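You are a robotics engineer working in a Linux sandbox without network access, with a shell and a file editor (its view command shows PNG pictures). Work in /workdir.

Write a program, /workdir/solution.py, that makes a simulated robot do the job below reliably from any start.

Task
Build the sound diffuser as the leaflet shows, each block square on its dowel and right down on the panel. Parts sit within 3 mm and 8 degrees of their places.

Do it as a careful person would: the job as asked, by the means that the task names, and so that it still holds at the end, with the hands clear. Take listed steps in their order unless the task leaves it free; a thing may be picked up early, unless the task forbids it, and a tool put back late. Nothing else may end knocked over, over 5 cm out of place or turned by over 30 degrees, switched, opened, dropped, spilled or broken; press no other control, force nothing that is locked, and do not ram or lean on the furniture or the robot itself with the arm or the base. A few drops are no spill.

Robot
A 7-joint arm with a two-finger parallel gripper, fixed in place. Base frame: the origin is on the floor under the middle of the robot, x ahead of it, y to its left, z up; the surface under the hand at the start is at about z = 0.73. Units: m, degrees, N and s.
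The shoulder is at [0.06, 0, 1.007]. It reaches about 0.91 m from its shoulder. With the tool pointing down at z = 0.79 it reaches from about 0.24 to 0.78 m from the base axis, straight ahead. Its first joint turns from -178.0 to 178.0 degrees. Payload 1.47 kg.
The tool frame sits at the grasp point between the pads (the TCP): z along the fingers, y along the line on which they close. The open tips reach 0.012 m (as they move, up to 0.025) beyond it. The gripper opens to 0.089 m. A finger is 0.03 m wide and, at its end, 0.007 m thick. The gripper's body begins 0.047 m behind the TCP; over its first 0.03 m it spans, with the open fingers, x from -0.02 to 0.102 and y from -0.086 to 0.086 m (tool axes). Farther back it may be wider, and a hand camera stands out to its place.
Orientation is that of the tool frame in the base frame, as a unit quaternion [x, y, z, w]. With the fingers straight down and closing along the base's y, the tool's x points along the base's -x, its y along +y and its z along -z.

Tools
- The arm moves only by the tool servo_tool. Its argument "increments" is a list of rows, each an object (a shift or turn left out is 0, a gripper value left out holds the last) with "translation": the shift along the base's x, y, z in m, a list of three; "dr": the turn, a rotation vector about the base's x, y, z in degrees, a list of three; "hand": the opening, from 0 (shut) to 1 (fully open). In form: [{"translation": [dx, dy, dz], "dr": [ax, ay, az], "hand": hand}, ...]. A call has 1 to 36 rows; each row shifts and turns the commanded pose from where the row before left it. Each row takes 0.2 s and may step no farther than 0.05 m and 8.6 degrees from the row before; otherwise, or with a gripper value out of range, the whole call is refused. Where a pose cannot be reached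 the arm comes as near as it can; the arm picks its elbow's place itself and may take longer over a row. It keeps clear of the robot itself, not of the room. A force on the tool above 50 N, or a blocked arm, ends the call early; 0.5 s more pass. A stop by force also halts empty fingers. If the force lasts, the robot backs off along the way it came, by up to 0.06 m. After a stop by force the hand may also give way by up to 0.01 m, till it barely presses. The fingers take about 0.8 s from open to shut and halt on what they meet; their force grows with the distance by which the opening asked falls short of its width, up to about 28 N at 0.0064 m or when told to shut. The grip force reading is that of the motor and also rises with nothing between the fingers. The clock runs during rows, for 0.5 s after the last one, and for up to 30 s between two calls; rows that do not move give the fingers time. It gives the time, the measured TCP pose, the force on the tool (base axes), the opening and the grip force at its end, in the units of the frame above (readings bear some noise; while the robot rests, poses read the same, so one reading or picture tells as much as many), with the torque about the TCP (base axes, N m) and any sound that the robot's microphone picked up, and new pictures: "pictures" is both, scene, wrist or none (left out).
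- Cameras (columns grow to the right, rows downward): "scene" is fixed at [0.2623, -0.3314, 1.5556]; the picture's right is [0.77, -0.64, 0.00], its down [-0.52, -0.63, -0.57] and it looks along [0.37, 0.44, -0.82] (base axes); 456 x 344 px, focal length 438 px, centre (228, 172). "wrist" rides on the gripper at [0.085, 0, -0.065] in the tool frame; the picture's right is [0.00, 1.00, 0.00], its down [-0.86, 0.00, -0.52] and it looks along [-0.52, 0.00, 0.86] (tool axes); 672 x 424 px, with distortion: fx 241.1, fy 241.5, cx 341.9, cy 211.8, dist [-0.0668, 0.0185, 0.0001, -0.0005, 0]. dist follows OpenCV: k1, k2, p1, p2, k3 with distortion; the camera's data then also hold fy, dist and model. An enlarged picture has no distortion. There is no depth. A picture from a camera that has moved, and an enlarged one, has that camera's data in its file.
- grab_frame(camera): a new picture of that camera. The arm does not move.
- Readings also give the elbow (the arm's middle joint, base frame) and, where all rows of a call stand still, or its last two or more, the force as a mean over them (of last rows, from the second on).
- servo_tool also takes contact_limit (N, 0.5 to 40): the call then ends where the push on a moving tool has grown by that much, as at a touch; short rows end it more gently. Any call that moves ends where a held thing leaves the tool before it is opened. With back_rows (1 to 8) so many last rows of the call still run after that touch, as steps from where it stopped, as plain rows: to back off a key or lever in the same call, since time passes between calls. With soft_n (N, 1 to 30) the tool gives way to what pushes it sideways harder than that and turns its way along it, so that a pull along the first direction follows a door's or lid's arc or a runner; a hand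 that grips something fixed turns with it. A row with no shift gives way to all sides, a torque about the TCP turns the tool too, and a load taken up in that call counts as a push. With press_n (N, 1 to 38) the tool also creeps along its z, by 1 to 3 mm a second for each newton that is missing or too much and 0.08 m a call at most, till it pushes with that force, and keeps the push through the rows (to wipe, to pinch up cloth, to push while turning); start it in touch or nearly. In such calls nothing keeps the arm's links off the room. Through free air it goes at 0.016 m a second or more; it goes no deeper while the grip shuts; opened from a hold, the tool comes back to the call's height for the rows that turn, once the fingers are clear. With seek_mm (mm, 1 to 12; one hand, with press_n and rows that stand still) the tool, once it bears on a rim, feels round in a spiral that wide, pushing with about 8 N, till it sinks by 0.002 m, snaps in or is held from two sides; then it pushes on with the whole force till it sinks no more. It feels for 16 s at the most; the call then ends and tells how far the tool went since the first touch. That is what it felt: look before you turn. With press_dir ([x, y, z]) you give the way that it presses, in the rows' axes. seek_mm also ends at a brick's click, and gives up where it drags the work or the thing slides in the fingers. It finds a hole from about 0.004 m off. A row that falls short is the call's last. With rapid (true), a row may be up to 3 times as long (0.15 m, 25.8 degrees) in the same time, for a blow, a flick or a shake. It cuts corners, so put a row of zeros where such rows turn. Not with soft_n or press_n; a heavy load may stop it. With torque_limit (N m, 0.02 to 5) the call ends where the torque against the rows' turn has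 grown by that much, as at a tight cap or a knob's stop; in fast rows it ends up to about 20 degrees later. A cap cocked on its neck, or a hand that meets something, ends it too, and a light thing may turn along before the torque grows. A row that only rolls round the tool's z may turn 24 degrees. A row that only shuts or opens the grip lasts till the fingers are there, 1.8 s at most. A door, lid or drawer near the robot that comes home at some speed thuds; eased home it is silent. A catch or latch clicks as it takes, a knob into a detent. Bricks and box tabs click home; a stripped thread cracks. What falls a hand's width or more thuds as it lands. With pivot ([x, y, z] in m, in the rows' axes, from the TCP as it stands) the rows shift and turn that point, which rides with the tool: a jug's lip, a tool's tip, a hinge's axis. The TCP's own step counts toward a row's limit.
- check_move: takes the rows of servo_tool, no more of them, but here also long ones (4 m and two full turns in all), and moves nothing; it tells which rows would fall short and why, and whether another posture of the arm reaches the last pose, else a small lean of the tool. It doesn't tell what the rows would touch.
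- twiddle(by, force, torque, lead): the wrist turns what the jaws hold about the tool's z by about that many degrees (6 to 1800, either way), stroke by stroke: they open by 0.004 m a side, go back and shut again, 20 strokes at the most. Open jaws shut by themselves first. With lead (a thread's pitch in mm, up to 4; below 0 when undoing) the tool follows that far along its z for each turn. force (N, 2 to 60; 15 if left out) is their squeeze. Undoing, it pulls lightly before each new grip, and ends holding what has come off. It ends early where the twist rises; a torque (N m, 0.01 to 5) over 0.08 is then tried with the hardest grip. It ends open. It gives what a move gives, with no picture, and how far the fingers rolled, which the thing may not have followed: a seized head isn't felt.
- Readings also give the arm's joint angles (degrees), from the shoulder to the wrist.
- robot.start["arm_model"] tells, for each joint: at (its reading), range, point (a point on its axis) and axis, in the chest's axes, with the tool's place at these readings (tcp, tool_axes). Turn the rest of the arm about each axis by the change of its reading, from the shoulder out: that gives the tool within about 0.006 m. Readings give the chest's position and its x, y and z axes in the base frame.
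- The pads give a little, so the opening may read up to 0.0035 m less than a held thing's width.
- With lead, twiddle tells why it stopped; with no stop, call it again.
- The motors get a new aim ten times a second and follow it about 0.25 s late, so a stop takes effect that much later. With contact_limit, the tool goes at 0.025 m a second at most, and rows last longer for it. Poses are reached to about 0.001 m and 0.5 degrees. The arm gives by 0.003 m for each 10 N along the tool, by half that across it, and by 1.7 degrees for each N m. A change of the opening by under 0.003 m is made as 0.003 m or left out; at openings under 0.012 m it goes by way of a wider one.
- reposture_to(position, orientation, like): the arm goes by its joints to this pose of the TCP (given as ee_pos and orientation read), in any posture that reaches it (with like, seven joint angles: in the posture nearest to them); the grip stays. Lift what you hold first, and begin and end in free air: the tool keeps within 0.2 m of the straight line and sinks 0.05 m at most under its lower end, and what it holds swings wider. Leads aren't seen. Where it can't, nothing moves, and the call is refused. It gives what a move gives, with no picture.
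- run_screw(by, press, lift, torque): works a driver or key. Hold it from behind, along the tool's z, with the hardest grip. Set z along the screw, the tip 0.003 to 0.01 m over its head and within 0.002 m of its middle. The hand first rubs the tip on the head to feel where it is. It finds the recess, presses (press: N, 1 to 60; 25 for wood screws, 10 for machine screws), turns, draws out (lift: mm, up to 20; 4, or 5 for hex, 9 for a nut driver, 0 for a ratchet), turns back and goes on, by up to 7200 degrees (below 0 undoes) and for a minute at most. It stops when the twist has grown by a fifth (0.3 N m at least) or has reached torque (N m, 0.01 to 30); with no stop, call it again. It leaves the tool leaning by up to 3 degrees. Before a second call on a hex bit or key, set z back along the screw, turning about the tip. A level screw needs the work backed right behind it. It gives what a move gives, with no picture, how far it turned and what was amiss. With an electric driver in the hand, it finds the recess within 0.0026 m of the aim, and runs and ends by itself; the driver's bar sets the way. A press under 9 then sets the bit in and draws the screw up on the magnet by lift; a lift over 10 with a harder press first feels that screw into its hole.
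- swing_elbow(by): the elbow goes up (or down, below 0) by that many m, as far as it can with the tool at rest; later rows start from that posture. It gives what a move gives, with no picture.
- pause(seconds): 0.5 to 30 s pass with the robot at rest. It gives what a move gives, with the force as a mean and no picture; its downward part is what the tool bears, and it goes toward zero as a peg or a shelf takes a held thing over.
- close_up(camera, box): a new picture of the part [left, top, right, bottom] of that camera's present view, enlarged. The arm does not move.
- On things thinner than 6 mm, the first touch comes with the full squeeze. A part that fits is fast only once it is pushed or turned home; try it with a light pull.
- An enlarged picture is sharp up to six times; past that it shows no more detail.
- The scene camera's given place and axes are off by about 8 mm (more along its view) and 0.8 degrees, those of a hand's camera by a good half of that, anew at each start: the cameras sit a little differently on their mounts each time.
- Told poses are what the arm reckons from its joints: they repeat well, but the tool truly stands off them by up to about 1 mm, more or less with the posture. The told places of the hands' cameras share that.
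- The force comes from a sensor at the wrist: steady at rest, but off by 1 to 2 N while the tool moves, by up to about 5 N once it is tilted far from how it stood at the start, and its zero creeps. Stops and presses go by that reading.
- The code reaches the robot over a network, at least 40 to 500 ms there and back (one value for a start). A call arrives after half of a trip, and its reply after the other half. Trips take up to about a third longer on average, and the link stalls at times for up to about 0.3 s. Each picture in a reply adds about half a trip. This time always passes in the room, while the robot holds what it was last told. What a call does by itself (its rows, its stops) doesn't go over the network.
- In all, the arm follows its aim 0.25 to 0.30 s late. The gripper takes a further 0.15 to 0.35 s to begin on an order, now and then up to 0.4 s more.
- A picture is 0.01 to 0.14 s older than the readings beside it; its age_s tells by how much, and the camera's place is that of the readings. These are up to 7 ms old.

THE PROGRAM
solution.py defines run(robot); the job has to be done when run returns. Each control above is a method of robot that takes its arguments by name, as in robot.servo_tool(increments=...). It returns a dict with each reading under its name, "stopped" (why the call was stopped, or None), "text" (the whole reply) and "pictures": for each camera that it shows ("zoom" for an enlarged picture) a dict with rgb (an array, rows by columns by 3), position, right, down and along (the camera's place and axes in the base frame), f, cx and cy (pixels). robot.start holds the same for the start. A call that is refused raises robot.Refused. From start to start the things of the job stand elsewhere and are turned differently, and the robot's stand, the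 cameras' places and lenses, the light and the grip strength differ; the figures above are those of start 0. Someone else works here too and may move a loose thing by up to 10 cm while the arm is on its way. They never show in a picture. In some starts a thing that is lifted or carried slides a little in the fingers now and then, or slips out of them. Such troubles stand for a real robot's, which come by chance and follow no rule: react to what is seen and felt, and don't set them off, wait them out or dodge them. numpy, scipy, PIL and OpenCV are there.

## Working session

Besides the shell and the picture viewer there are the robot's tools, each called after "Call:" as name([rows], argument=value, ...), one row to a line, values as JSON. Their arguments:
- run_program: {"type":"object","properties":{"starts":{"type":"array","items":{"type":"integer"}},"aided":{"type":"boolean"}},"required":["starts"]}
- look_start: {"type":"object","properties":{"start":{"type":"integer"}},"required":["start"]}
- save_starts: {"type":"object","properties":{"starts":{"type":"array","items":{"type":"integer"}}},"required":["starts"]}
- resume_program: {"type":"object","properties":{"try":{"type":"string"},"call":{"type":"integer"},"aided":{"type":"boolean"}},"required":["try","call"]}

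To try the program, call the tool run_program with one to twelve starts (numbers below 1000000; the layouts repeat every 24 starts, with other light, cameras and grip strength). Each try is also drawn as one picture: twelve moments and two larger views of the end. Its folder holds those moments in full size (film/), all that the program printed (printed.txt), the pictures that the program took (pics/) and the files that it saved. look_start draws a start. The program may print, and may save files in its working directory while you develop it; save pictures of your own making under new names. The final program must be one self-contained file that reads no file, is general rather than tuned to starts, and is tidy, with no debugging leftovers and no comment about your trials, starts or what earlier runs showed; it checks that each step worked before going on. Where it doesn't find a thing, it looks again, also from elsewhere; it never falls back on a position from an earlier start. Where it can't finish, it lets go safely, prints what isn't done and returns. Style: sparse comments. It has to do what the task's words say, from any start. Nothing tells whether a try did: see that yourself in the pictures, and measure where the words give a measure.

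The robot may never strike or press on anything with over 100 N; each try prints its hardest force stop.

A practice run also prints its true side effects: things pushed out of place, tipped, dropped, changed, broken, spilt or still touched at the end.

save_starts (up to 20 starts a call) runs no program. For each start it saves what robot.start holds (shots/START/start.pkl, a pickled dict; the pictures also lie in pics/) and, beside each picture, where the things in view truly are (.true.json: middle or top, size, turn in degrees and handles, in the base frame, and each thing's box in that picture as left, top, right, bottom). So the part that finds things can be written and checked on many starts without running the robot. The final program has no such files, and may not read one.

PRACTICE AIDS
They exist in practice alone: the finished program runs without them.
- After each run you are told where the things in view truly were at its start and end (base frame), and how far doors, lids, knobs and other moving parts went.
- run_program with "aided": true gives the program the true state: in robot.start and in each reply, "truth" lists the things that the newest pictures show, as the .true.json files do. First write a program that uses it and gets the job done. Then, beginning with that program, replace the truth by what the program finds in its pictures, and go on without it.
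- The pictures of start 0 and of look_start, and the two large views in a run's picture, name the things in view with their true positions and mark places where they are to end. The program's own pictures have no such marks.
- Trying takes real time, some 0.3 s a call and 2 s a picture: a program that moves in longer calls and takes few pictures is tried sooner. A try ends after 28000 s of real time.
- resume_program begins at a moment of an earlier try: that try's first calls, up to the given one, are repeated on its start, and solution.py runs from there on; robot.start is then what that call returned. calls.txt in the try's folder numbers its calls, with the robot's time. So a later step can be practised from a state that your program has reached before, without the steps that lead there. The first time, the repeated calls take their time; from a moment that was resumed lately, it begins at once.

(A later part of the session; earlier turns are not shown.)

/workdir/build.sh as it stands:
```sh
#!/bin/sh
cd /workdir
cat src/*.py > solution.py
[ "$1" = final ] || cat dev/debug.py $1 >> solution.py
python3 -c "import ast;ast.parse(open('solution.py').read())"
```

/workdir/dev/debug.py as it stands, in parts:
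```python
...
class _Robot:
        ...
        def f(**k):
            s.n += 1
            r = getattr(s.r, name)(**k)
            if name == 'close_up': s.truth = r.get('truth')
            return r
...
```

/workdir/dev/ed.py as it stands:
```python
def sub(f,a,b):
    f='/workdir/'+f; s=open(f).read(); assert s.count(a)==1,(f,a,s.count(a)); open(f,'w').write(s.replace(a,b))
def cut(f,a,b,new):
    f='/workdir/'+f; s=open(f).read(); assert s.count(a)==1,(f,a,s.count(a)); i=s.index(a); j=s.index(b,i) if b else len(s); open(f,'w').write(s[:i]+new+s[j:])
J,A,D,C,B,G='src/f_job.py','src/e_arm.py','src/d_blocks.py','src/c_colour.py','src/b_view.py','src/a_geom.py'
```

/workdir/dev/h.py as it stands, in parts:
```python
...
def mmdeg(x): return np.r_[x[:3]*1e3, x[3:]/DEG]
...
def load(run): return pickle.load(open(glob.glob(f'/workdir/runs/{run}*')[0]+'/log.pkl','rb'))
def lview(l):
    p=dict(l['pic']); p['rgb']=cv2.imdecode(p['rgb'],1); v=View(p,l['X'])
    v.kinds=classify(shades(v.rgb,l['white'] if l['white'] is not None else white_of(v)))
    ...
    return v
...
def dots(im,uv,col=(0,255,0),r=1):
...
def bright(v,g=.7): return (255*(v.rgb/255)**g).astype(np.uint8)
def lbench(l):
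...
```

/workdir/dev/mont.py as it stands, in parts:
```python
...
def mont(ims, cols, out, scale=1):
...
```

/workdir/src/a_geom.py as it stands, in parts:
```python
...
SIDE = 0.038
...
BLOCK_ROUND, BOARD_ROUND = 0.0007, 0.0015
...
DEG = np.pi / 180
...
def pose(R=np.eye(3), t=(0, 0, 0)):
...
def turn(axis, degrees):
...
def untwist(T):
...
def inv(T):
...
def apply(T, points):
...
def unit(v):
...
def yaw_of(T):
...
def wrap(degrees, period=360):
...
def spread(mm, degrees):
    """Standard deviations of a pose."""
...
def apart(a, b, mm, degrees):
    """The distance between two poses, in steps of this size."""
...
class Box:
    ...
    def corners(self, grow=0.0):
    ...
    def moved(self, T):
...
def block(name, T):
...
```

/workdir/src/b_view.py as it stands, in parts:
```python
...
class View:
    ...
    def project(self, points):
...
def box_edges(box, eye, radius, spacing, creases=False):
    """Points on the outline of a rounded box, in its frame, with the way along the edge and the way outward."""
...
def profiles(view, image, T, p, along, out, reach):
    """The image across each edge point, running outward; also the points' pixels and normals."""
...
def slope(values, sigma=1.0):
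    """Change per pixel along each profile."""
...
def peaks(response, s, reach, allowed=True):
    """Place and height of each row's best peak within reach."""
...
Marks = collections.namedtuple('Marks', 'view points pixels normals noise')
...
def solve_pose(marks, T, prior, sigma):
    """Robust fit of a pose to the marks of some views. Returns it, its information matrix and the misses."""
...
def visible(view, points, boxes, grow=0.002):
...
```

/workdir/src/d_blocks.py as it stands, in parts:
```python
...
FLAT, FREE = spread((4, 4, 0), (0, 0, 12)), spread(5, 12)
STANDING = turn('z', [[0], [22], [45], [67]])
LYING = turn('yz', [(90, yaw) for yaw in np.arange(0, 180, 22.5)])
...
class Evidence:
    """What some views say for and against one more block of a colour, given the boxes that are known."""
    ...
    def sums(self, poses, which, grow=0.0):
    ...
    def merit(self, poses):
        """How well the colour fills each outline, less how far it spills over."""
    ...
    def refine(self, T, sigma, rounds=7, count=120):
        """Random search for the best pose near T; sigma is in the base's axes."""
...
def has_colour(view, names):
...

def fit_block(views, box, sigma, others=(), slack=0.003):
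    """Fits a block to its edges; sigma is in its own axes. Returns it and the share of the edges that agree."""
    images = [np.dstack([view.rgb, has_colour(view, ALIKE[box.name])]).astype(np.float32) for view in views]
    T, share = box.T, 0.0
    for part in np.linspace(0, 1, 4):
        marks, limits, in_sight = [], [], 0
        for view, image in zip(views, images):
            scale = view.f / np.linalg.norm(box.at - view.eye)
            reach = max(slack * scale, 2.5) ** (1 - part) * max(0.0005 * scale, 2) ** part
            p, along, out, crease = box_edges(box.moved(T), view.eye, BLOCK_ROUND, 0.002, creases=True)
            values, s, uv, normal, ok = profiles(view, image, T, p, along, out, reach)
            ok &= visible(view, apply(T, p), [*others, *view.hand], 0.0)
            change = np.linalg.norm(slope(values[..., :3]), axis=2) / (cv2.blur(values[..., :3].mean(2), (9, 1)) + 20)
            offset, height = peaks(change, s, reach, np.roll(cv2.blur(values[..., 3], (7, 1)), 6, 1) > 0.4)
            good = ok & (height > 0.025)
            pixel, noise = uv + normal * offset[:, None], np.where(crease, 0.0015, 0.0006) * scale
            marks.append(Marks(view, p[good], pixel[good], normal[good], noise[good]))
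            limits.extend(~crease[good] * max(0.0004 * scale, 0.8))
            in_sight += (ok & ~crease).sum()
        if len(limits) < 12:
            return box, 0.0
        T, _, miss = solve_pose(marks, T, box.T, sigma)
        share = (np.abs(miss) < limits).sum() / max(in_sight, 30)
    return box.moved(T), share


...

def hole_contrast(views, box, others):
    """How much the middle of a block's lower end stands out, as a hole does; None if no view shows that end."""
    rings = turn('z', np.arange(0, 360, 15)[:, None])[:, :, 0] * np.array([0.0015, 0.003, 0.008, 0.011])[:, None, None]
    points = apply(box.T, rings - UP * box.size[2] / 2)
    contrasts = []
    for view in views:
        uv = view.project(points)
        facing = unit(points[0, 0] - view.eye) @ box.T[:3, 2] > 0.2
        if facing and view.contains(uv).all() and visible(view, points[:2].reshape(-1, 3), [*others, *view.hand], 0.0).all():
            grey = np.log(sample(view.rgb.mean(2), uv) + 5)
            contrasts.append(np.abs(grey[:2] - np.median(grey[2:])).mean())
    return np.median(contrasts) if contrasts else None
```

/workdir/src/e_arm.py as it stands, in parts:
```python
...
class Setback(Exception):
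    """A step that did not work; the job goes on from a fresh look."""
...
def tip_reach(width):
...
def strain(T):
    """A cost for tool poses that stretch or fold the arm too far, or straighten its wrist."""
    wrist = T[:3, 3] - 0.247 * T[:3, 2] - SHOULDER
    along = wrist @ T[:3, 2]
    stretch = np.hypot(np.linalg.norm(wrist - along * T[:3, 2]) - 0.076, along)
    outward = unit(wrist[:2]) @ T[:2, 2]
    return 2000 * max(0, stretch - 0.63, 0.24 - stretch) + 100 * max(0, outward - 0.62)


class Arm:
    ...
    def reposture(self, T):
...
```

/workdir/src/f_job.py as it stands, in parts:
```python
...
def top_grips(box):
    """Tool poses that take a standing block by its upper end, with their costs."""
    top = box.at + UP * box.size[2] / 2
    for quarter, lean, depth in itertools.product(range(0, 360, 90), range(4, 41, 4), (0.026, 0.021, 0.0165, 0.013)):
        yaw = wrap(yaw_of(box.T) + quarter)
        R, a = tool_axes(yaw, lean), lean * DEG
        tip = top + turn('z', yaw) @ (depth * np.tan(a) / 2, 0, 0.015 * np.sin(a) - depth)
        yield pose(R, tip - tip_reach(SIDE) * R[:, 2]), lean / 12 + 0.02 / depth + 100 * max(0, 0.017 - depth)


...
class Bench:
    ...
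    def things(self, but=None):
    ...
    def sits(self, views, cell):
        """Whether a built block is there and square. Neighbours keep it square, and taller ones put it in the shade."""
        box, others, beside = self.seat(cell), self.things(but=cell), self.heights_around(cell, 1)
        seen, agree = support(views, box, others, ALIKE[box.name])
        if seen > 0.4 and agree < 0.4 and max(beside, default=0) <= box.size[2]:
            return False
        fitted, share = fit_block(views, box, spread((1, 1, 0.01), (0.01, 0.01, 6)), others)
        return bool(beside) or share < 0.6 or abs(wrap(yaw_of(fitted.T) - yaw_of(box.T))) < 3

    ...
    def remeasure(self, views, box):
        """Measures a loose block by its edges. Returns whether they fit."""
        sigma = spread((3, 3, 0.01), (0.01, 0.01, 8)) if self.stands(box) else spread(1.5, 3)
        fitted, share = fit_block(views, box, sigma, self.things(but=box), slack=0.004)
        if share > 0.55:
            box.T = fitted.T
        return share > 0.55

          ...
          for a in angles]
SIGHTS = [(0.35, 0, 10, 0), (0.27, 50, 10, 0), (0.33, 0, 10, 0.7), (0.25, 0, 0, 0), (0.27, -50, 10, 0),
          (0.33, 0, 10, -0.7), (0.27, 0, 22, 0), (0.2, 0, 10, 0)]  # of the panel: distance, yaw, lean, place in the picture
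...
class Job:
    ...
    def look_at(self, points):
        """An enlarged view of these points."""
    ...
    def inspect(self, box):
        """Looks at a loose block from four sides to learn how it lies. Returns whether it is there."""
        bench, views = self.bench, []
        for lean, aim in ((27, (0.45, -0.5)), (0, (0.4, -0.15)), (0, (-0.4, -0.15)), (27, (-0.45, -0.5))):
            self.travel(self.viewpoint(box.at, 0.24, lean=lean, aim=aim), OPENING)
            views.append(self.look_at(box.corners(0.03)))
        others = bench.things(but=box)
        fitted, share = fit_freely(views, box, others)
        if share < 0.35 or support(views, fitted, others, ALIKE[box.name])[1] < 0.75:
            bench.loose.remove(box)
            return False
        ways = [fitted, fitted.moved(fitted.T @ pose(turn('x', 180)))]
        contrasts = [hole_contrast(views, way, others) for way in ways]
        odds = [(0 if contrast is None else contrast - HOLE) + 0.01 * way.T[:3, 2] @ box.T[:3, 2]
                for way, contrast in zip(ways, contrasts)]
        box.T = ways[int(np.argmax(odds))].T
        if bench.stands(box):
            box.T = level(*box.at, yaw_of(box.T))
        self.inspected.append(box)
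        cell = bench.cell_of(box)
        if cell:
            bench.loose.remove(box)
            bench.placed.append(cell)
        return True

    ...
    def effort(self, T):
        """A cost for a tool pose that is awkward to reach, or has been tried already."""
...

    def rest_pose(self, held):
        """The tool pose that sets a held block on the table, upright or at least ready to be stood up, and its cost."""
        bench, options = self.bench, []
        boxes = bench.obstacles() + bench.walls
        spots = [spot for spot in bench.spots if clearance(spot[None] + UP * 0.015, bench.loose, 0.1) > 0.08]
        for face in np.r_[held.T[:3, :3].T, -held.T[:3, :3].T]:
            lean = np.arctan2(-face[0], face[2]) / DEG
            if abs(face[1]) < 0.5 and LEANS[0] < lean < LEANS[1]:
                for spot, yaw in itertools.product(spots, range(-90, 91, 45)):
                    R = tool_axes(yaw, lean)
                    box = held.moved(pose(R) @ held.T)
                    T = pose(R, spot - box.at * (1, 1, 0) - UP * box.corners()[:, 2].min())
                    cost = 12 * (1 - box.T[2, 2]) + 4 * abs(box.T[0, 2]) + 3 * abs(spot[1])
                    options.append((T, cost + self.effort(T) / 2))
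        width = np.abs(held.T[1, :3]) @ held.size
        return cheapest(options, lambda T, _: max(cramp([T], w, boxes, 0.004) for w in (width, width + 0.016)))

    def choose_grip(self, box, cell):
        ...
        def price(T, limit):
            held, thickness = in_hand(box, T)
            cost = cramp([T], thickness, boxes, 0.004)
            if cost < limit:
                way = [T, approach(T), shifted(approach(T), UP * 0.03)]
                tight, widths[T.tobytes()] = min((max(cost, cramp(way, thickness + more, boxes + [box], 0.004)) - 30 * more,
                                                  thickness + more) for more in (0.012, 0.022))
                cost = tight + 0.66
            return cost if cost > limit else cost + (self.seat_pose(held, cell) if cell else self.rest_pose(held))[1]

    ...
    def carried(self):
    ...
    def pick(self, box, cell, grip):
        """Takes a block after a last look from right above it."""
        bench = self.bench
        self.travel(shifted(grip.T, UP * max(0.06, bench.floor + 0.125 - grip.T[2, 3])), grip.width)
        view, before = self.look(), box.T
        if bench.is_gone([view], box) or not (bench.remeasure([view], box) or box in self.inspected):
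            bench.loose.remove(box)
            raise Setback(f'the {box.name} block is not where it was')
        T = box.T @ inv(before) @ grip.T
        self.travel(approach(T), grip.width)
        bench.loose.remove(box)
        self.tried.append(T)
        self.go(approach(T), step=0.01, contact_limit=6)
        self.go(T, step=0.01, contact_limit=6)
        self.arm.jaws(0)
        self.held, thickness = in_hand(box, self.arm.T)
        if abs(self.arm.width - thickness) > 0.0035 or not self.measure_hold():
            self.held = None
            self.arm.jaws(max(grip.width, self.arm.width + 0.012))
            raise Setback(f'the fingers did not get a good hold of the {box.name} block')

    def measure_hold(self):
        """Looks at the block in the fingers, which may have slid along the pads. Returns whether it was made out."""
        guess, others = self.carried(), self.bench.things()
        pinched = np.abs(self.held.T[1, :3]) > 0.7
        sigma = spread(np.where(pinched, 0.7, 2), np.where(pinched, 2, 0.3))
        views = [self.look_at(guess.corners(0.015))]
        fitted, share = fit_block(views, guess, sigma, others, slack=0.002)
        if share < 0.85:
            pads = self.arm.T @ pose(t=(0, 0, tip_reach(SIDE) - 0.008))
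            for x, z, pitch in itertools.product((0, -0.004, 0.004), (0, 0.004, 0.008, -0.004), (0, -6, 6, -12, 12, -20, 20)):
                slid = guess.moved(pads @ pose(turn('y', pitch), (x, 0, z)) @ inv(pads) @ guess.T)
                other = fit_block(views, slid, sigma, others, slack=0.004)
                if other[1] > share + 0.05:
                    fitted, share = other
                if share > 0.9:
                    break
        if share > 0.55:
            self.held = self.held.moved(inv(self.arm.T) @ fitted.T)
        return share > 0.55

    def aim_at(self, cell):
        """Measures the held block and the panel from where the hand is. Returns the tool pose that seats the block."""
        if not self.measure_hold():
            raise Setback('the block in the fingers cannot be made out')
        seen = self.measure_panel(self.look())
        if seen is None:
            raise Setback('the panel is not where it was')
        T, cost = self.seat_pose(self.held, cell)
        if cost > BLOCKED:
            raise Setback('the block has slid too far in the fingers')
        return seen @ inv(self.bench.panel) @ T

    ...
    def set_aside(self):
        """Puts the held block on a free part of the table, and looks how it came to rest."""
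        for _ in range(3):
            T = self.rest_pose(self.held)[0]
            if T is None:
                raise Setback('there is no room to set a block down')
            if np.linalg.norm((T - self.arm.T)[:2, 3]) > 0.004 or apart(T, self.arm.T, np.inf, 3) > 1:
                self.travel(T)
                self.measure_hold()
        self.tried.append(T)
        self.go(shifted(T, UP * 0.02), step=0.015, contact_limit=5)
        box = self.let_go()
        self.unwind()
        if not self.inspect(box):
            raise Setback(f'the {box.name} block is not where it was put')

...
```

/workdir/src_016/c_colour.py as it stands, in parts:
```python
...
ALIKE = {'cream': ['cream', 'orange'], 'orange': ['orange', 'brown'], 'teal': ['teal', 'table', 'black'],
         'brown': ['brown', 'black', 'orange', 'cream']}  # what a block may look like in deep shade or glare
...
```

View /workdir/pics/a.png

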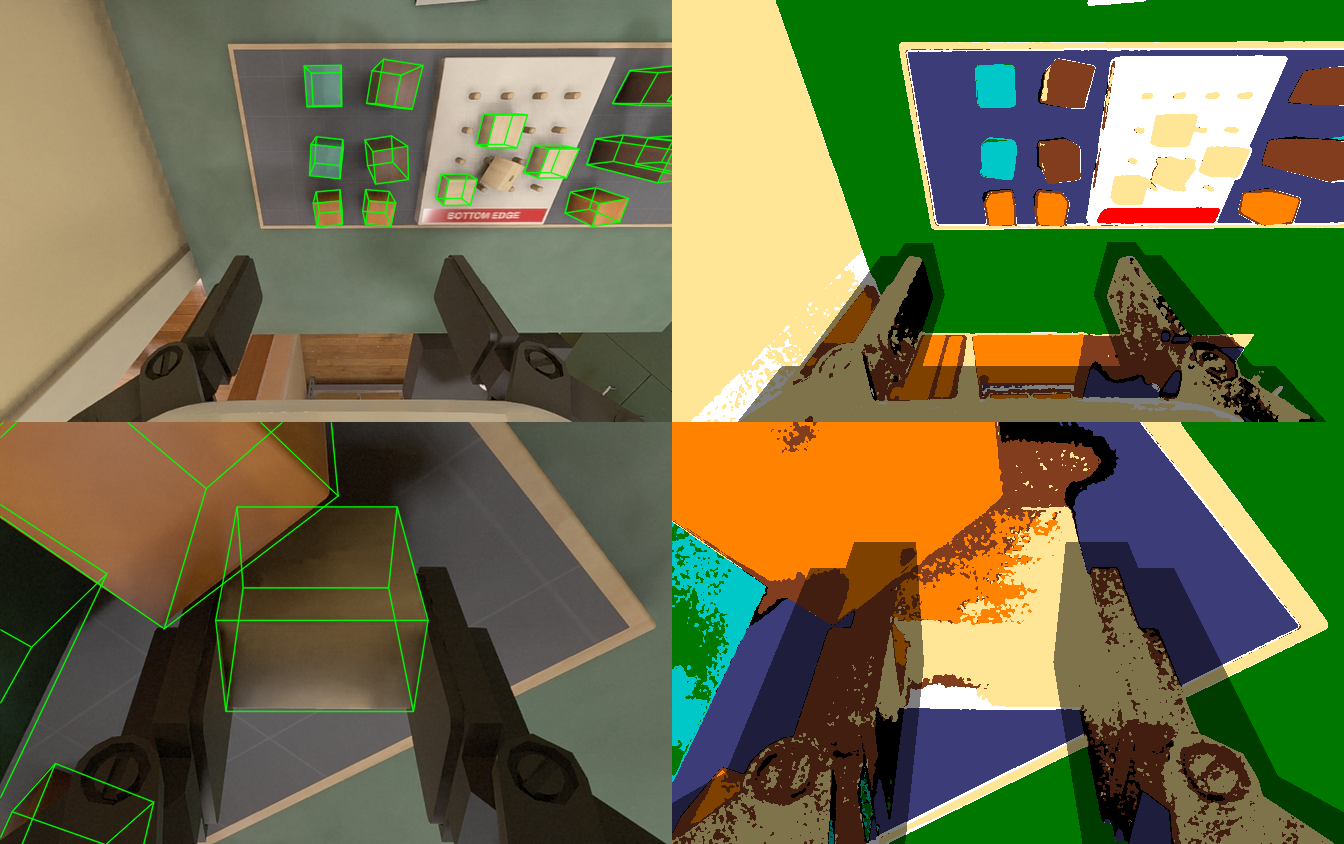

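```bash
cd /workdir; grep -A12 "^ASIDE" runs/019*/out.txt | grep move | head -12 | cut -c1-150; cat > /tmp/e7.py <<'E'
exec(open('/workdir/dev/ed.py').read())
cut(J,"    def measure_hold(","    def aim_at(",'''    def measure_hold(self, slides=SLIDES):
        """Looks at the block in the fingers, which may have slid along the pads. Returns whether it was made out."""
        guess, others = self.carried(), self.bench.things()
        pinched = np.abs(self.held.T[1, :3]) > 0.7
        sigma = spread(np.where(pinched, 0.7, 2), np.where(pinched, 2, 0.3))
        views = [self.look_at(guess.corners(0.015))]
        fitted, share = fit_block(views, guess, sigma, others, slack=0.002)
        pads = self.arm.T @ pose(t=(0, 0, tip_reach(SIDE) - 0.008))
        for slide in slides if share < 0.85 else ():
            other = fit_block(views, guess.moved(pads @ slide @ inv(pads) @ guess.T), sigma, others, slack=0.004)
            if other[1] > share + 0.05:
                fitted, share = other
            if share > 0.9:
                break
        if share > 0.55:
            self.held = self.held.moved(inv(self.arm.T) @ fitted.T)
        return share > 0.55

''')
sub(J,"SIGHTS = [","""SLIDES = [pose(turn('y', pitch), (x, 0, z)) for x, z, pitch in
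          itertools.product((0, -0.004, 0.004), (0, 0.004, 0.008, -0.004), (0, -6, 6, -12, 12, -20, 20))]
SIGHTS = [""")
sub(J,"or not self.measure_hold():\n            self.held = None","or not (self.measure_hold(SLIDES[:1]) or box in self.inspected):\n            self.held = None")
E
python3 /tmp/e7.py; ./build.sh dev/drop.py
```

```text
  [171] t380.1 move [ 561.6 -123.5  878.3] err [ 0.12  0.96 -0.18 -0.14 -0.01 -0.05] J [-1, 16, -14, 113, 6, 53, 23] F [-0.1, -0.2, -0.3] w 0.038  
  [172] t385.1 move [406.4  27.9 878.3] err [-0.89  1.19  0.32  0.02 -0.16 -0.16] J [10, -16, -5, 150, -4, 47, -82] F [0.1, 0.1, -0.2] w 0.038  
  [174] t392.0 move [406.2  35.3 878.2] err [ 0.16  1.62 -0.01 -0.08  0.24  0.33] J [-12, -17, 18, 149, 8, 47, 90] F [0.1, -0.4, 0.0] w 0.038  
  [176] t398.8 move [406.2  26.9 877.9] err [-0.52  2.18  0.56 -0.19 -0.16 -0.16] J [12, -16, -6, 150, -4, 47, -82] F [-0.3, -0.2, -0.2] w 0.038  
  [178] t404.0 move [406.2  26.9 794.4] err [-0.42  1.68  0.48 -0.11 -0.08  0.32] J [12, -3, -7, 154, -2, 29, -83] F [0.2, 0.1, 0.1] w 0.038  CL
  [179] t407.2 move [406.2  26.9 759. ] err [-0.22  2.18 15.43 -0.11 -0.08  0.32] J [12, 1, -7, 154, -2, 25, -84] F [0.2, 0.0, 0.4] w 0.038 stopped in
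  [198] t459.9 move [405.1  49.9 882.5] err [-0.27 -0.02 -0.6   0.09 -0.01  0.06] J [7, -7, 17, 142, -30, 62, -48] F [0.2, 0.0, -0.5] w 0.038  
  [199] t465.7 move [396.4 116.1 882.5] err [-0.74 -0.1  -0.3  -0.14  0.11 -0.01] J [-27, -26, 76, 155, -50, 48, 132] F [0.0, -0.3, -0.7] w 0.038  
  [201] t471.5 move [397.4 116.4 780.6] err [ 0.11 -1.32 -0.48  0.26 -0.09  0.07] J [-63, -38, 114, 152, -52, 33, 148] F [-0.5, -0.4, -0.6] w 0.038  C
  [202] t474.9 move [397.4 116.4 746.2] err [ 0.21 -0.92 12.91  0.17 -0.05  0.01] J [-66, -42, 118, 151, -50, 29, 149] F [-0.5, -0.5, -0.7] w 0.038 st
  [204] t478.4 move [397.4 116.4 839.1] err [ 0.01 -1.02  0.3   0.17 -0.05  0.01] J [-46, -26, 95, 154, -54, 43, 141] F [-0.5, -0.3, -0.6] w 0.0536  
  [205] t480.6 move [397.4 116.2 919.5] err [-0.09 -0.96  0.83  0.18 -0.06 -0.08] J [-16, -30, 64, 155, -46, 50, 124] F [-0.3, -0.1, -0.8] w 0.0536  
```

Call:
run_program(starts=[5], aided=true)

```text
start 5: the program ran to its end; ended at 1237 s after 731 calls; force stops 0; side effects: none; picture: runs/020_start5/film.png
truly, at the start (base frame, m): diffuser back panel middle [0.681, 0.13, 0.757], turned -89.0 degrees; teal wood block middle [0.764, -0.109, 0.771], turned -101.0 degrees; brown wood block middle [0.764, -0.034, 0.781], turned -94.0 degrees; orange wood block middle [0.685, -0.185, 0.761], turned -87.0 degrees; brown wood block middle [0.684, -0.035, 0.781], turned -80.0 degrees; brown wood block middle [0.759, 0.296, 0.781], turned -98.0 degrees; cream wood block middle [0.605, -0.186, 0.751], turned -91.0 degrees; teal wood block middle [0.684, -0.11, 0.771], turned -84.0 degrees; orange wood block middle [0.604, -0.036, 0.761], turned -77.0 degrees; orange wood block middle [0.599, 0.294, 0.761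], turned -95.0 degrees; teal wood block middle [0.758, 0.371, 0.771], turned -88.0 degrees; brown wood block middle [0.679, 0.295, 0.781], turned -81.0 degrees; cream wood block middle [0.605, -0.111, 0.751], turned -99.0 degrees; cream wood block middle [0.677, 0.445, 0.751], turned -92.0 degrees; orange wood block middle [0.598, 0.369, 0.761], turned -85.0 degrees; cream wood block middle [0.597, 0.444, 0.751], turned -78.0 degrees
truly, at the end (base frame, m): diffuser back panel middle [0.682, 0.13, 0.757], turned -89.0 degrees; teal wood block middle [0.674, 0.149, 0.793], turned -89.0 degrees; brown wood block middle [0.754, 0.072, 0.803], turned -179.0 degrees; orange wood block middle [0.635, 0.149, 0.783], turned -89.0 degrees; brown wood block middle [0.675, 0.11, 0.803], turned -89.0 degrees; brown wood block middle [0.753, 0.151, 0.803], turned -89.0 degrees; cream wood block middle [0.633, 0.188, 0.773], turned -89.0 degrees; teal wood block middle [0.636, 0.07, 0.793], turned 91.0 degrees; orange wood block middle [0.673, 0.188, 0.783], turned -89.0 degrees; orange wood block middle [0.715, 0.071, 0.783], turned -179.0 degrees; teal wood block middle [0.753, 0.19, 0.793], turned -89.0 degrees; brown wood block middle [0.713, 0.19, 0.803], turned -89.0 degrees; cream wood block middle [0.634, 0.109, 0.773], turned -180.0 degrees; cream wood block middle [0.713, 0.15, 0.773], turned -90.0 degrees; orange wood block middle [0.753, 0.11, 0.783], turned -90.0 degrees; cream wood block middle [0.675, 0.071, 0.773], turned -89.0 degrees
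4x SETBACK dropped on purpose
1x SETBACK the fingers did not get a good hold of the cream block
1x SETBACK a block slipped out of the fingers
1x     INSERT False [ 0.43  0.58 13.25]
1x     INSERT False [ 0.28  0.89 13.7 ]
1x     INSERT False [ 0.15  0.18 12.42]
1x     INSERT False [ 1.19  0.52 12.78]
1x Done: all blocks sit on their dowels.
```

```bash
cd /workdir; cat > dev/w.sh <<'E'
#!/bin/sh
# very short view of a run's log
grep "SETBACK\|DROPPED\|INSPECTED\|ASIDE\|for None\|INSERT False\|ok False\|    hole\|freely\|    gone\|find .* None\|missing \['\|Error\|sits .* False\|Traceback\|reposture" /workdir/runs/$1*/out.txt | grep -v "hole.*None" | sed -E 's/ +/ /g; s/-0\. /0 /g; s/ true off//; s/hole \[[^]]*\] (.{4}).*/hole \1/; s/freely.*share/share/; s/reposture.*/reposture/' | cut -c1-${W:-140} | awk '/^ (hole|share)/{printf "%s",$0;next}{print}'
E
chmod +x dev/w.sh; dev/w.sh 020; grep -B14 -A3 "INSERT False" runs/020*/out.txt | grep "PLACE\|hold ch\|panel ch\|INSERT\|press" | cut -c1-150 | head -40
```

```text
 [1] reposture
DROPPED cream 0.96 [0.63 0.11 0.87]
SETBACK dropped on purpose
 share 0.75 [0.86 1. ] hole 0.01INSPECTED True orange [602.6 -40. 762.3] axis [0. 0. 1.] yaw 7.0 | [-0.4 0 1.3] tilt 0 yaw 7.0
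 share 0.7 [1.03 1. ] hole 0.31INSPECTED True cream [626.3 -6.3 759.1] axis [-0.71 -0.7 -0.01] yaw 37.6 | [-0.7 -0.3 1.1] tilt 90 yaw 18.0
 grip cream [626.3 -6.3 759.1] axis [-0.71 -0.7 -0.01] yaw 37.6 for None cost 17.52 cpu 3.1 yaw 45 lean 10 roll 0 w 0.05
ASIDE cream
 share 0.94 [1.02 1. ] hole 0.49 hole 0.03INSPECTED True cream [478.1 -22.6 749.8] axis [ 0. 1. -0.] yaw 2.5 | [-0.9 -0.6 0.8] tilt 90 yaw 0.0
 grip cream [478.1 -22.6 749.8] axis [ 0. 1. -0.] yaw 2.5 for None cost 6.08 cpu 14.8 yaw 90 lean -30 roll 0 w 0.06
SETBACK the fingers did not get a good hold of the cream block
 share 0.88 [1.02 1. ] hole 0.35 hole 0.04INSPECTED True cream [511.6 63.5 750. ] axis [0.04 1. 0. ] yaw -2.5 | [-0.4 -0.5 1. ] tilt 90 yaw -2.0
 grip cream [511.6 63.5 750. ] axis [0.04 1. 0. ] yaw -2.5 for None cost 6.48 cpu 19.1 yaw 87 lean -30 roll 0 w 0.06
ASIDE cream
 [200] reposture
 share 0.92 [1.02 1. ] hole 0.01INSPECTED True cream [478.2 -22.7 743.2] axis [0. 0. 1.] yaw 44.8 | [-0.8 -0.7 1.2] tilt 0 yaw -45.0
DROPPED orange 0.71 [0.73 0.04 0.88]
SETBACK dropped on purpose
 gone brown [762.6 -35.1 781.9] axis [0. 0. 1.] yaw -3.5 | [-22.4 -5.1 0.9] tilt 0 yaw 40.0
 share 0.7 [1.02 0.97] hole 0.05INSPECTED True brown [784.7 -30.5 782.1] axis [0. 0. 1.] yaw 40.3 | [-0.3 -0.5 1.1] tilt 0 yaw 40.0
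 share 0.81 [1.02 1. ] hole 0.04INSPECTED True orange [727.4 -17.4 762.2] axis [0. 0. 1.] yaw -24.1 | [-0.6 -0.4 1.2] tilt 0 yaw -24.0
DROPPED orange 0.26 [0.65 0.2 0.88]
SETBACK dropped on purpose
 share 0.77 [1.02 1. ] hole 0.01INSPECTED True orange [621.9 250.9 762.4] axis [ 0. 0 1.] yaw -8.8 | [-0.1 -1.1 1.4] tilt 0 yaw -8.0
 grip orange [727.2 -17.5 762.2] axis [0 0. 1.] yaw -23.3 for None cost 2.91 cpu 0.8 yaw -23 lean 0 roll 0 w 0.06
 hold change [0. 0. 0. 0. 0. 0.] ok False share 0.0 0.0 2
ASIDE orange
 share 0.82 [1.02 0.98] hole 0.01INSPECTED True orange [478.8 -22.7 753.1] axis [0. 0. 1.] yaw -0.4 | [-0.2 -0.7 1.1] tilt 0 yaw 0.0
DROPPED teal 0.46 [ 0.65 0 0.9 ]
SETBACK dropped on purpose
 share 0.82 [1.02 1. ] hole 0.04INSPECTED True teal [617.7 -83.5 758.8] axis [-0.99 -0.12 0 ] yaw 12.8 | [-0.3 -0.5 0.8] tilt 90 yaw 7.0
 grip teal [617.7 -83.5 758.8] axis [-0.99 -0.12 0 ] yaw 12.8 for None cost 13.42 cpu 7.1 yaw 7 lean 0 roll 0 w 0.06
ASIDE teal
 share 0.81 [1.01 1. ] hole 0.53 hole 0.05INSPECTED True teal [477.8 -22.3 749.4] axis [0. 1. 0.] yaw 39.9 | [-0.2 -0.3 0.4] tilt 90 yaw 0.0
 grip teal [477.8 -22.3 749.4] axis [0. 1. 0.] yaw 39.9 for None cost 4.23 cpu 7.3 yaw 90 lean -30 roll 0 w 0.06
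ASIDE teal
 [542] reposture
 share 0.71 [1.02 1. ] hole 0.04INSPECTED True teal [479.4 -22.3 763. ] axis [0. 0. 1.] yaw 44.4 | [-0.6 -0.3 1. ] tilt 0 yaw -45.0
SETBACK a block slipped out of the fingers
 share 0.74 [1.01 0.96] hole 0.05INSPECTED True brown [758.9 294.9 782.2] axis [ 0. 0 1.] yaw -8.8 | [-1.1 -0.1 1.2] tilt 0 yaw -8.0
 INSERT False [ 0.43 0.58 13.25]
 INSERT False [ 0.28 0.89 13.7 ]
 INSERT False [ 0.15 0.18 12.42]
 INSERT False [ 1.19 0.52 12.78]
    hold change [-3.99 -0.03 -1.08 -0.03  5.74 -0.06] ok True share 0.71 0.93 3
    panel change [-0.59 -0.31 -0.29  0.   -0.01  0.  ] share 1.0
    hold change [-0.23  0.11  0.22 -0.03 -0.01 -0.09] ok True share 0.96 0.96 1
    panel change [-0.18  0.33  0.07  0.    0.   -0.04] share 1.0
  [618] press [-0.    0.15 -0.  ] [ 0.5  0.2 -0.1] [-1.2, 0.1, 6.5] 
    INSERT False [ 0.43  0.58 13.25]
    hold change [ 0.08  0.07  0.16 -0.02  0.   -0.03] ok True share 0.88 0.88 1
    panel change [-0.03  0.1  -0.13  0.    0.    0.07] share 1.0
  [627] press [-0.14 -0.15  0.07] [ 0.3  0.1 -0.1] [-0.9, 0.0, 5.2] 
    INSERT False [ 0.28  0.89 13.7 ]
    hold change [-0.6   0.39 -0.7   0.01  0.11 -0.66] ok True share 0.9 0.9 1
    panel change [ 0.07  0.01  0.16  0.    0.   -0.12] share 1.0
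  [635] press [ 0.15 -0.11 -0.07] [ 0.1  0.  -0.1] [-0.1, -0.3, 5.0] 
    INSERT False [ 0.15  0.18 12.42]
    hold change [-0.16 -0.77 -0.18  0.13  0.34 -0.01] ok True share 0.89 0.89 1
    panel change [-0.05 -0.26  0.07  0.    0.    0.02] share 1.0
  [643] press [-0.04  0.11  0.11] [0.6 0.2 0. ] [-0.7, 0.2, 5.3] 
    INSERT False [ 1.19  0.52 12.78]
    hold change [ 4.34 -0.04  2.28  0.01 -5.81  0.05] ok True share 0.82 0.98 4
```

```bash
cd /workdir; grep -B3 "hold change \[-3.99\|ok False\|hold change \[ 4.34" runs/020*/out.txt | grep picture; grep -B22 "hold change \[-3.99" runs/020*/out.txt | grep "grip\|hold\|PLACE\|picture" | cut -c1-150; cat > dev/o4.py <<'E'
exec(open('dev/h.py').read())
ims=[]
for a in sys.argv[1:]:
    run,k=a.split(':'); L=load(run); l=L[int(k)]; v=lview(l)
    im=bright(v,.5)
    for hh,col in ((l['held'],(0,255,0)),(L[int(k)+1]['held'],(255,0,255))):
        if hh:
            b=block(hh[0],l['T']@hh[1]); p=box_edges(b,v.eye,BLOCK_ROUND,.004,True)[0]; dots(im,v.project(apply(b.T,p)),col,1)
    ims.append(im)
mont(ims,2,'pics/a.png')
E
```

```text
  [369] picture #125 measure_hold
  [608] picture #202 measure_hold
  [648] picture #212 measure_hold
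  [596] picture #198 inspect
  [598] picture #199 inspect
    grip brown [758.9 294.9 782.2] axis [ 0. -0.  1.] yaw -8.8 for (0, 1) cost 4.14 cpu 0.2 yaw -9 lean 32 roll 0 w 0.06
  [600] picture #200 pick
  [605] picture #201 measure_hold
    hold change [-0.27 -0.26 -1.08 -0.02  0.01 -0.06] ok True share 0.77 0.77 2
PLACE (0, 1)
  [608] picture #202 measure_hold
    hold change [-3.99 -0.03 -1.08 -0.03  5.74 -0.06] ok True share 0.71 0.93 3
```

```bash
cd /workdir; python3 dev/o4.py 020:125 020:201 020:202 020:204 020:210 020:212
```

```text
(no output)
```

View /workdir/pics/a.png

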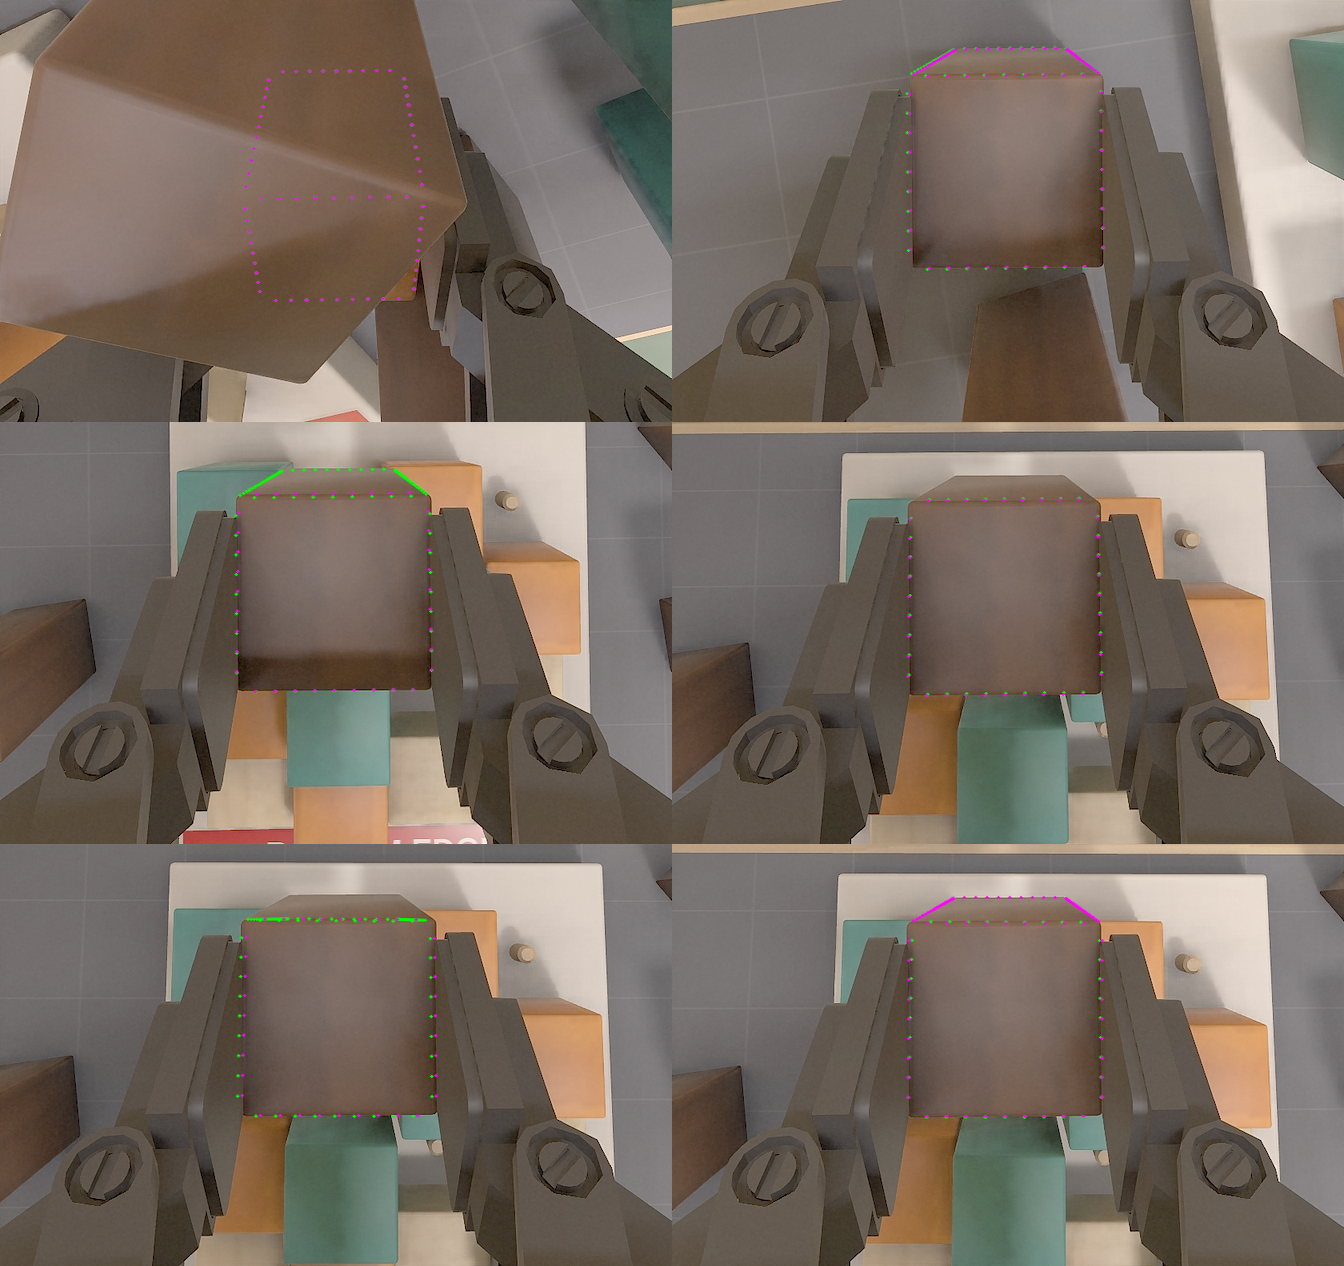

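```bash
cd /workdir; cat > /tmp/e8.py <<'E'
exec(open('/workdir/dev/ed.py').read())
cut(D,"def fit_block(","def hole_contrast(",'''Fit = collections.namedtuple('Fit', 'box share score')  # share of the outline that fits; length that fits less the rest


def fit_block(views, box, sigma, others=(), slack=0.003):
    """Fits a block to its edges; sigma is in its own axes."""
    images = [np.dstack([view.rgb, has_colour(view, ALIKE[box.name])]).astype(np.float32) for view in views]
    T = box.T
    for part in np.linspace(0, 1, 4):
        marks, notes, in_sight = [], [], 0
        for view, image in zip(views, images):
            scale = view.f / np.linalg.norm(box.at - view.eye)
            reach = max(slack * scale, 2.5) ** (1 - part) * max(0.0005 * scale, 2) ** part
            p, along, out, crease = box_edges(box.moved(T), view.eye, BLOCK_ROUND, 0.002, creases=True)
            values, s, uv, normal, ok = profiles(view, image, T, p, along, out, reach)
            ok &= visible(view, apply(T, p), [*others, *view.hand], 0.0)
            change = np.linalg.norm(slope(values[..., :3]), axis=2) / (cv2.blur(values[..., :3].mean(2), (9, 1)) + 20)
            offset, height = peaks(change, s, reach, np.roll(cv2.blur(values[..., 3], (7, 1)), 6, 1) > 0.4)
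            good = ok & (height > 0.025)
            pixel, noise = uv + normal * offset[:, None], np.where(crease, 0.0015, 0.0006) * scale
            marks.append(Marks(view, p[good], pixel[good], normal[good], noise[good]))
            length = np.linalg.norm(np.cross(along, unit(p - apply(inv(T), view.eye))), axis=1)
            notes.append(np.c_[np.full(len(p), max(0.0004 * scale, 0.8)), length, length * ~crease][good])
            in_sight += length[ok & ~crease].sum()
        limit, length, on_outline = np.concatenate(notes).T
        if len(limit) < 12:
            return Fit(box, 0.0, -in_sight)
        T, _, miss = solve_pose(marks, T, box.T, sigma)
    fits = np.abs(miss) < limit
    return Fit(box.moved(T), on_outline @ fits / max(in_sight, 25), (length + on_outline) @ fits - in_sight)


def fit_freely(views, box, others):
    """Fits a block that may stand, lie or lean."""
    evidence = Evidence(views, box.name, others, near=box)
    starts = [box.T] + [pose(R, box.at) for R in (*STANDING[::2], *LYING[::2])]
    rough = np.array([evidence.refine(evidence.refine(T, 2 * FREE), FREE / 2) for T in starts])
    best = rough[np.argsort(-evidence.sums(rough, 0))[:3]]
    best = [*best] + [evidence.refine(best[0] @ pose(turn(axis, 90)), FREE / 3) for axis in 'xy']
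    fits = [fit_block(views, box.moved(T), spread(3, 6), others) for T in best]
    return max(fits, key=lambda fit: fit.share + evidence.merit(fit.box.T[None])[0])


''')
sub(J,"""        fitted, share = fit_block(views, box, spread((1, 1, 0.01), (0.01, 0.01, 6)), others)
        return bool(beside) or share < 0.6 or abs(wrap(yaw_of(fitted.T) - yaw_of(box.T))) < 3""","""        fit = fit_block(views, box, spread((1, 1, 0.01), (0.01, 0.01, 6)), others)
        return bool(beside) or fit.share < 0.6 or abs(wrap(yaw_of(fit.box.T) - yaw_of(box.T))) < 3""")
sub(J,"""        fitted, share = fit_block(views, box, sigma, self.things(but=box), slack=0.004)
        if share > 0.55:
            box.T = fitted.T
        return share > 0.55""","""        fit = fit_block(views, box, sigma, self.things(but=box), slack=0.004)
        if fit.share > 0.55:
            box.T = fit.box.T
        return fit.share > 0.55""")
sub(J,"fitted, share = fit_freely(views, box, others)","fitted, share, _ = fit_freely(views, box, others)")
cut(J,"        fitted, share = fit_block(views, guess, sigma, others, slack=0.002)","    def aim_at(",'''        fit = fit_block(views, guess, sigma, others, slack=0.002)
        pads = self.arm.T @ pose(t=(0, 0, tip_reach(SIDE) - 0.008))
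        for slide in slides if fit.share < 0.9 else ():
            other = fit_block(views, guess.moved(pads @ slide @ inv(pads) @ guess.T), sigma, others, slack=0.004)
            if other.score > fit.score + 6:
                fit = other
            if fit.share > 0.97:
                break
        if fit.share > 0.55:
            self.held = self.held.moved(inv(self.arm.T) @ fit.box.T)
        return fit.share > 0.55

''')
sub(J,"range(4, 41, 4), (0.026","range(4, 29, 4), (0.026")
sub(A,"return 2000 * max(0, stretch - 0.63, 0.24 - stretch)","return 6000 * max(0, stretch - 0.63, 0.24 - stretch)")
sub(J,"""            self.held = None
            raise Setback('a block slipped""","""            self.held = None
            del self.tried[-1:]
            raise Setback('a block slipped""")
sub(J,"def rest_pose(self, held):","def rest_pose(self, held, start):")
sub(J,"""                    cost = 12 * (1 - box.T[2, 2]) + 4 * abs(box.T[0, 2]) + 3 * abs(spot[1])
                    options.append((T, cost + self.effort(T) / 2))""","""                    cost = 12 * (1 - box.T[2, 2]) + 4 * abs(box.T[0, 2]) + 3 * abs(spot[1]) + apart(start, T, 400, 60)
                    options.append((T, cost + self.effort(T) / 2))""")
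sub(J,"else self.rest_pose(held))[1]","else self.rest_pose(held, T))[1]")
sub(J,"T = self.rest_pose(self.held)[0]","T = self.rest_pose(self.held, self.arm.T)[0]")
E
python3 /tmp/e8.py; cat > dev/s4.py <<'E'
# replay all in-hand measurements of runs, with and without a false start
exec(open('dev/h.py').read())
class FA: pass
for run in sys.argv[1:]:
    L=load(run); out=[]
    for i,l in enumerate(L):
        if l['tag']!='measure_hold' or l['up']=='pick': continue
        v=lview(l); j=Job.__new__(Job); j.arm=FA(); j.arm.T=l['T']; j.bench=lbench(l); j.look_at=lambda p:v
        j.held=block(*l['held']); t=time.time(); ok=j.measure_hold(); a=j.held.T; t=time.time()-t
        pin=np.abs(a[1,:3])>.7; f=fit_block([v],j.carried(),spread(np.where(pin,.7,2),np.where(pin,2,.3)),j.bench.things(),.002)
        d=mmdeg(untwist(a@inv(l['held'][1])))
        if not ok or f.share<.9 or abs(d[4])>1.2: print(run,i,l['held'][0],ok,round(f.share,2),round(f.score),'lean',round(np.arccos(-l['T'][2,2])/DEG),((a-l['held'][1])[:3,3]*1e3).round(1),d[4].round(1),round(t,1))
E
python3 dev/s4.py 020 018 019
```

```text
020 23 cream True 0.97 74 lean 5 [-0.5  0.1  7.6] 2.5 2.9
020 202 brown True 0.93 49 lean 32 [-4.   0.  -1.2] -5.8 2.2
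020 204 brown True 0.81 54 lean 38 [-0.  -0.1 -0.3] 0.0 0.0
020 206 brown True 0.9 55 lean 37 [ 4.2 -0.1  1.1] 5.7 2.1
020 208 brown True 0.83 38 lean 38 [-0.  -0.4 -0.3] -0.1 0.0
020 210 brown True 0.9 69 lean 37 [4.5 0.9 0.9] 5.6 2.1
020 212 brown True 0.96 75 lean 38 [4.8 0.1 0.9] 5.8 2.8
020 217 brown True 0.81 72 lean 12 [-0.4  0.3  0.1] 0.6 3.5
020 219 brown True 0.79 65 lean 12 [ 0.2 -0.2  0.4] 0.4 3.9
020 224 brown True 0.87 88 lean 4 [-0.5  0.5  0. ] 1.0 3.2
020 226 brown True 0.86 81 lean 3 [ 0.2 -0.1 -0. ] -1.1 2.5
020 233 brown True 0.9 74 lean 4 [-0.  -0.3 -0.8] -0.4 2.4
018 102 brown True 0.87 75 lean 15 [ 0.6  0.3 -0.8] -0.3 2.7
018 116 brown True 0.93 83 lean 6 [0.5 0.4 0.2] 1.7 0.0
018 125 brown True 0.88 72 lean 4 [ 0.1 -0.   0.4] 0.4 2.4
```

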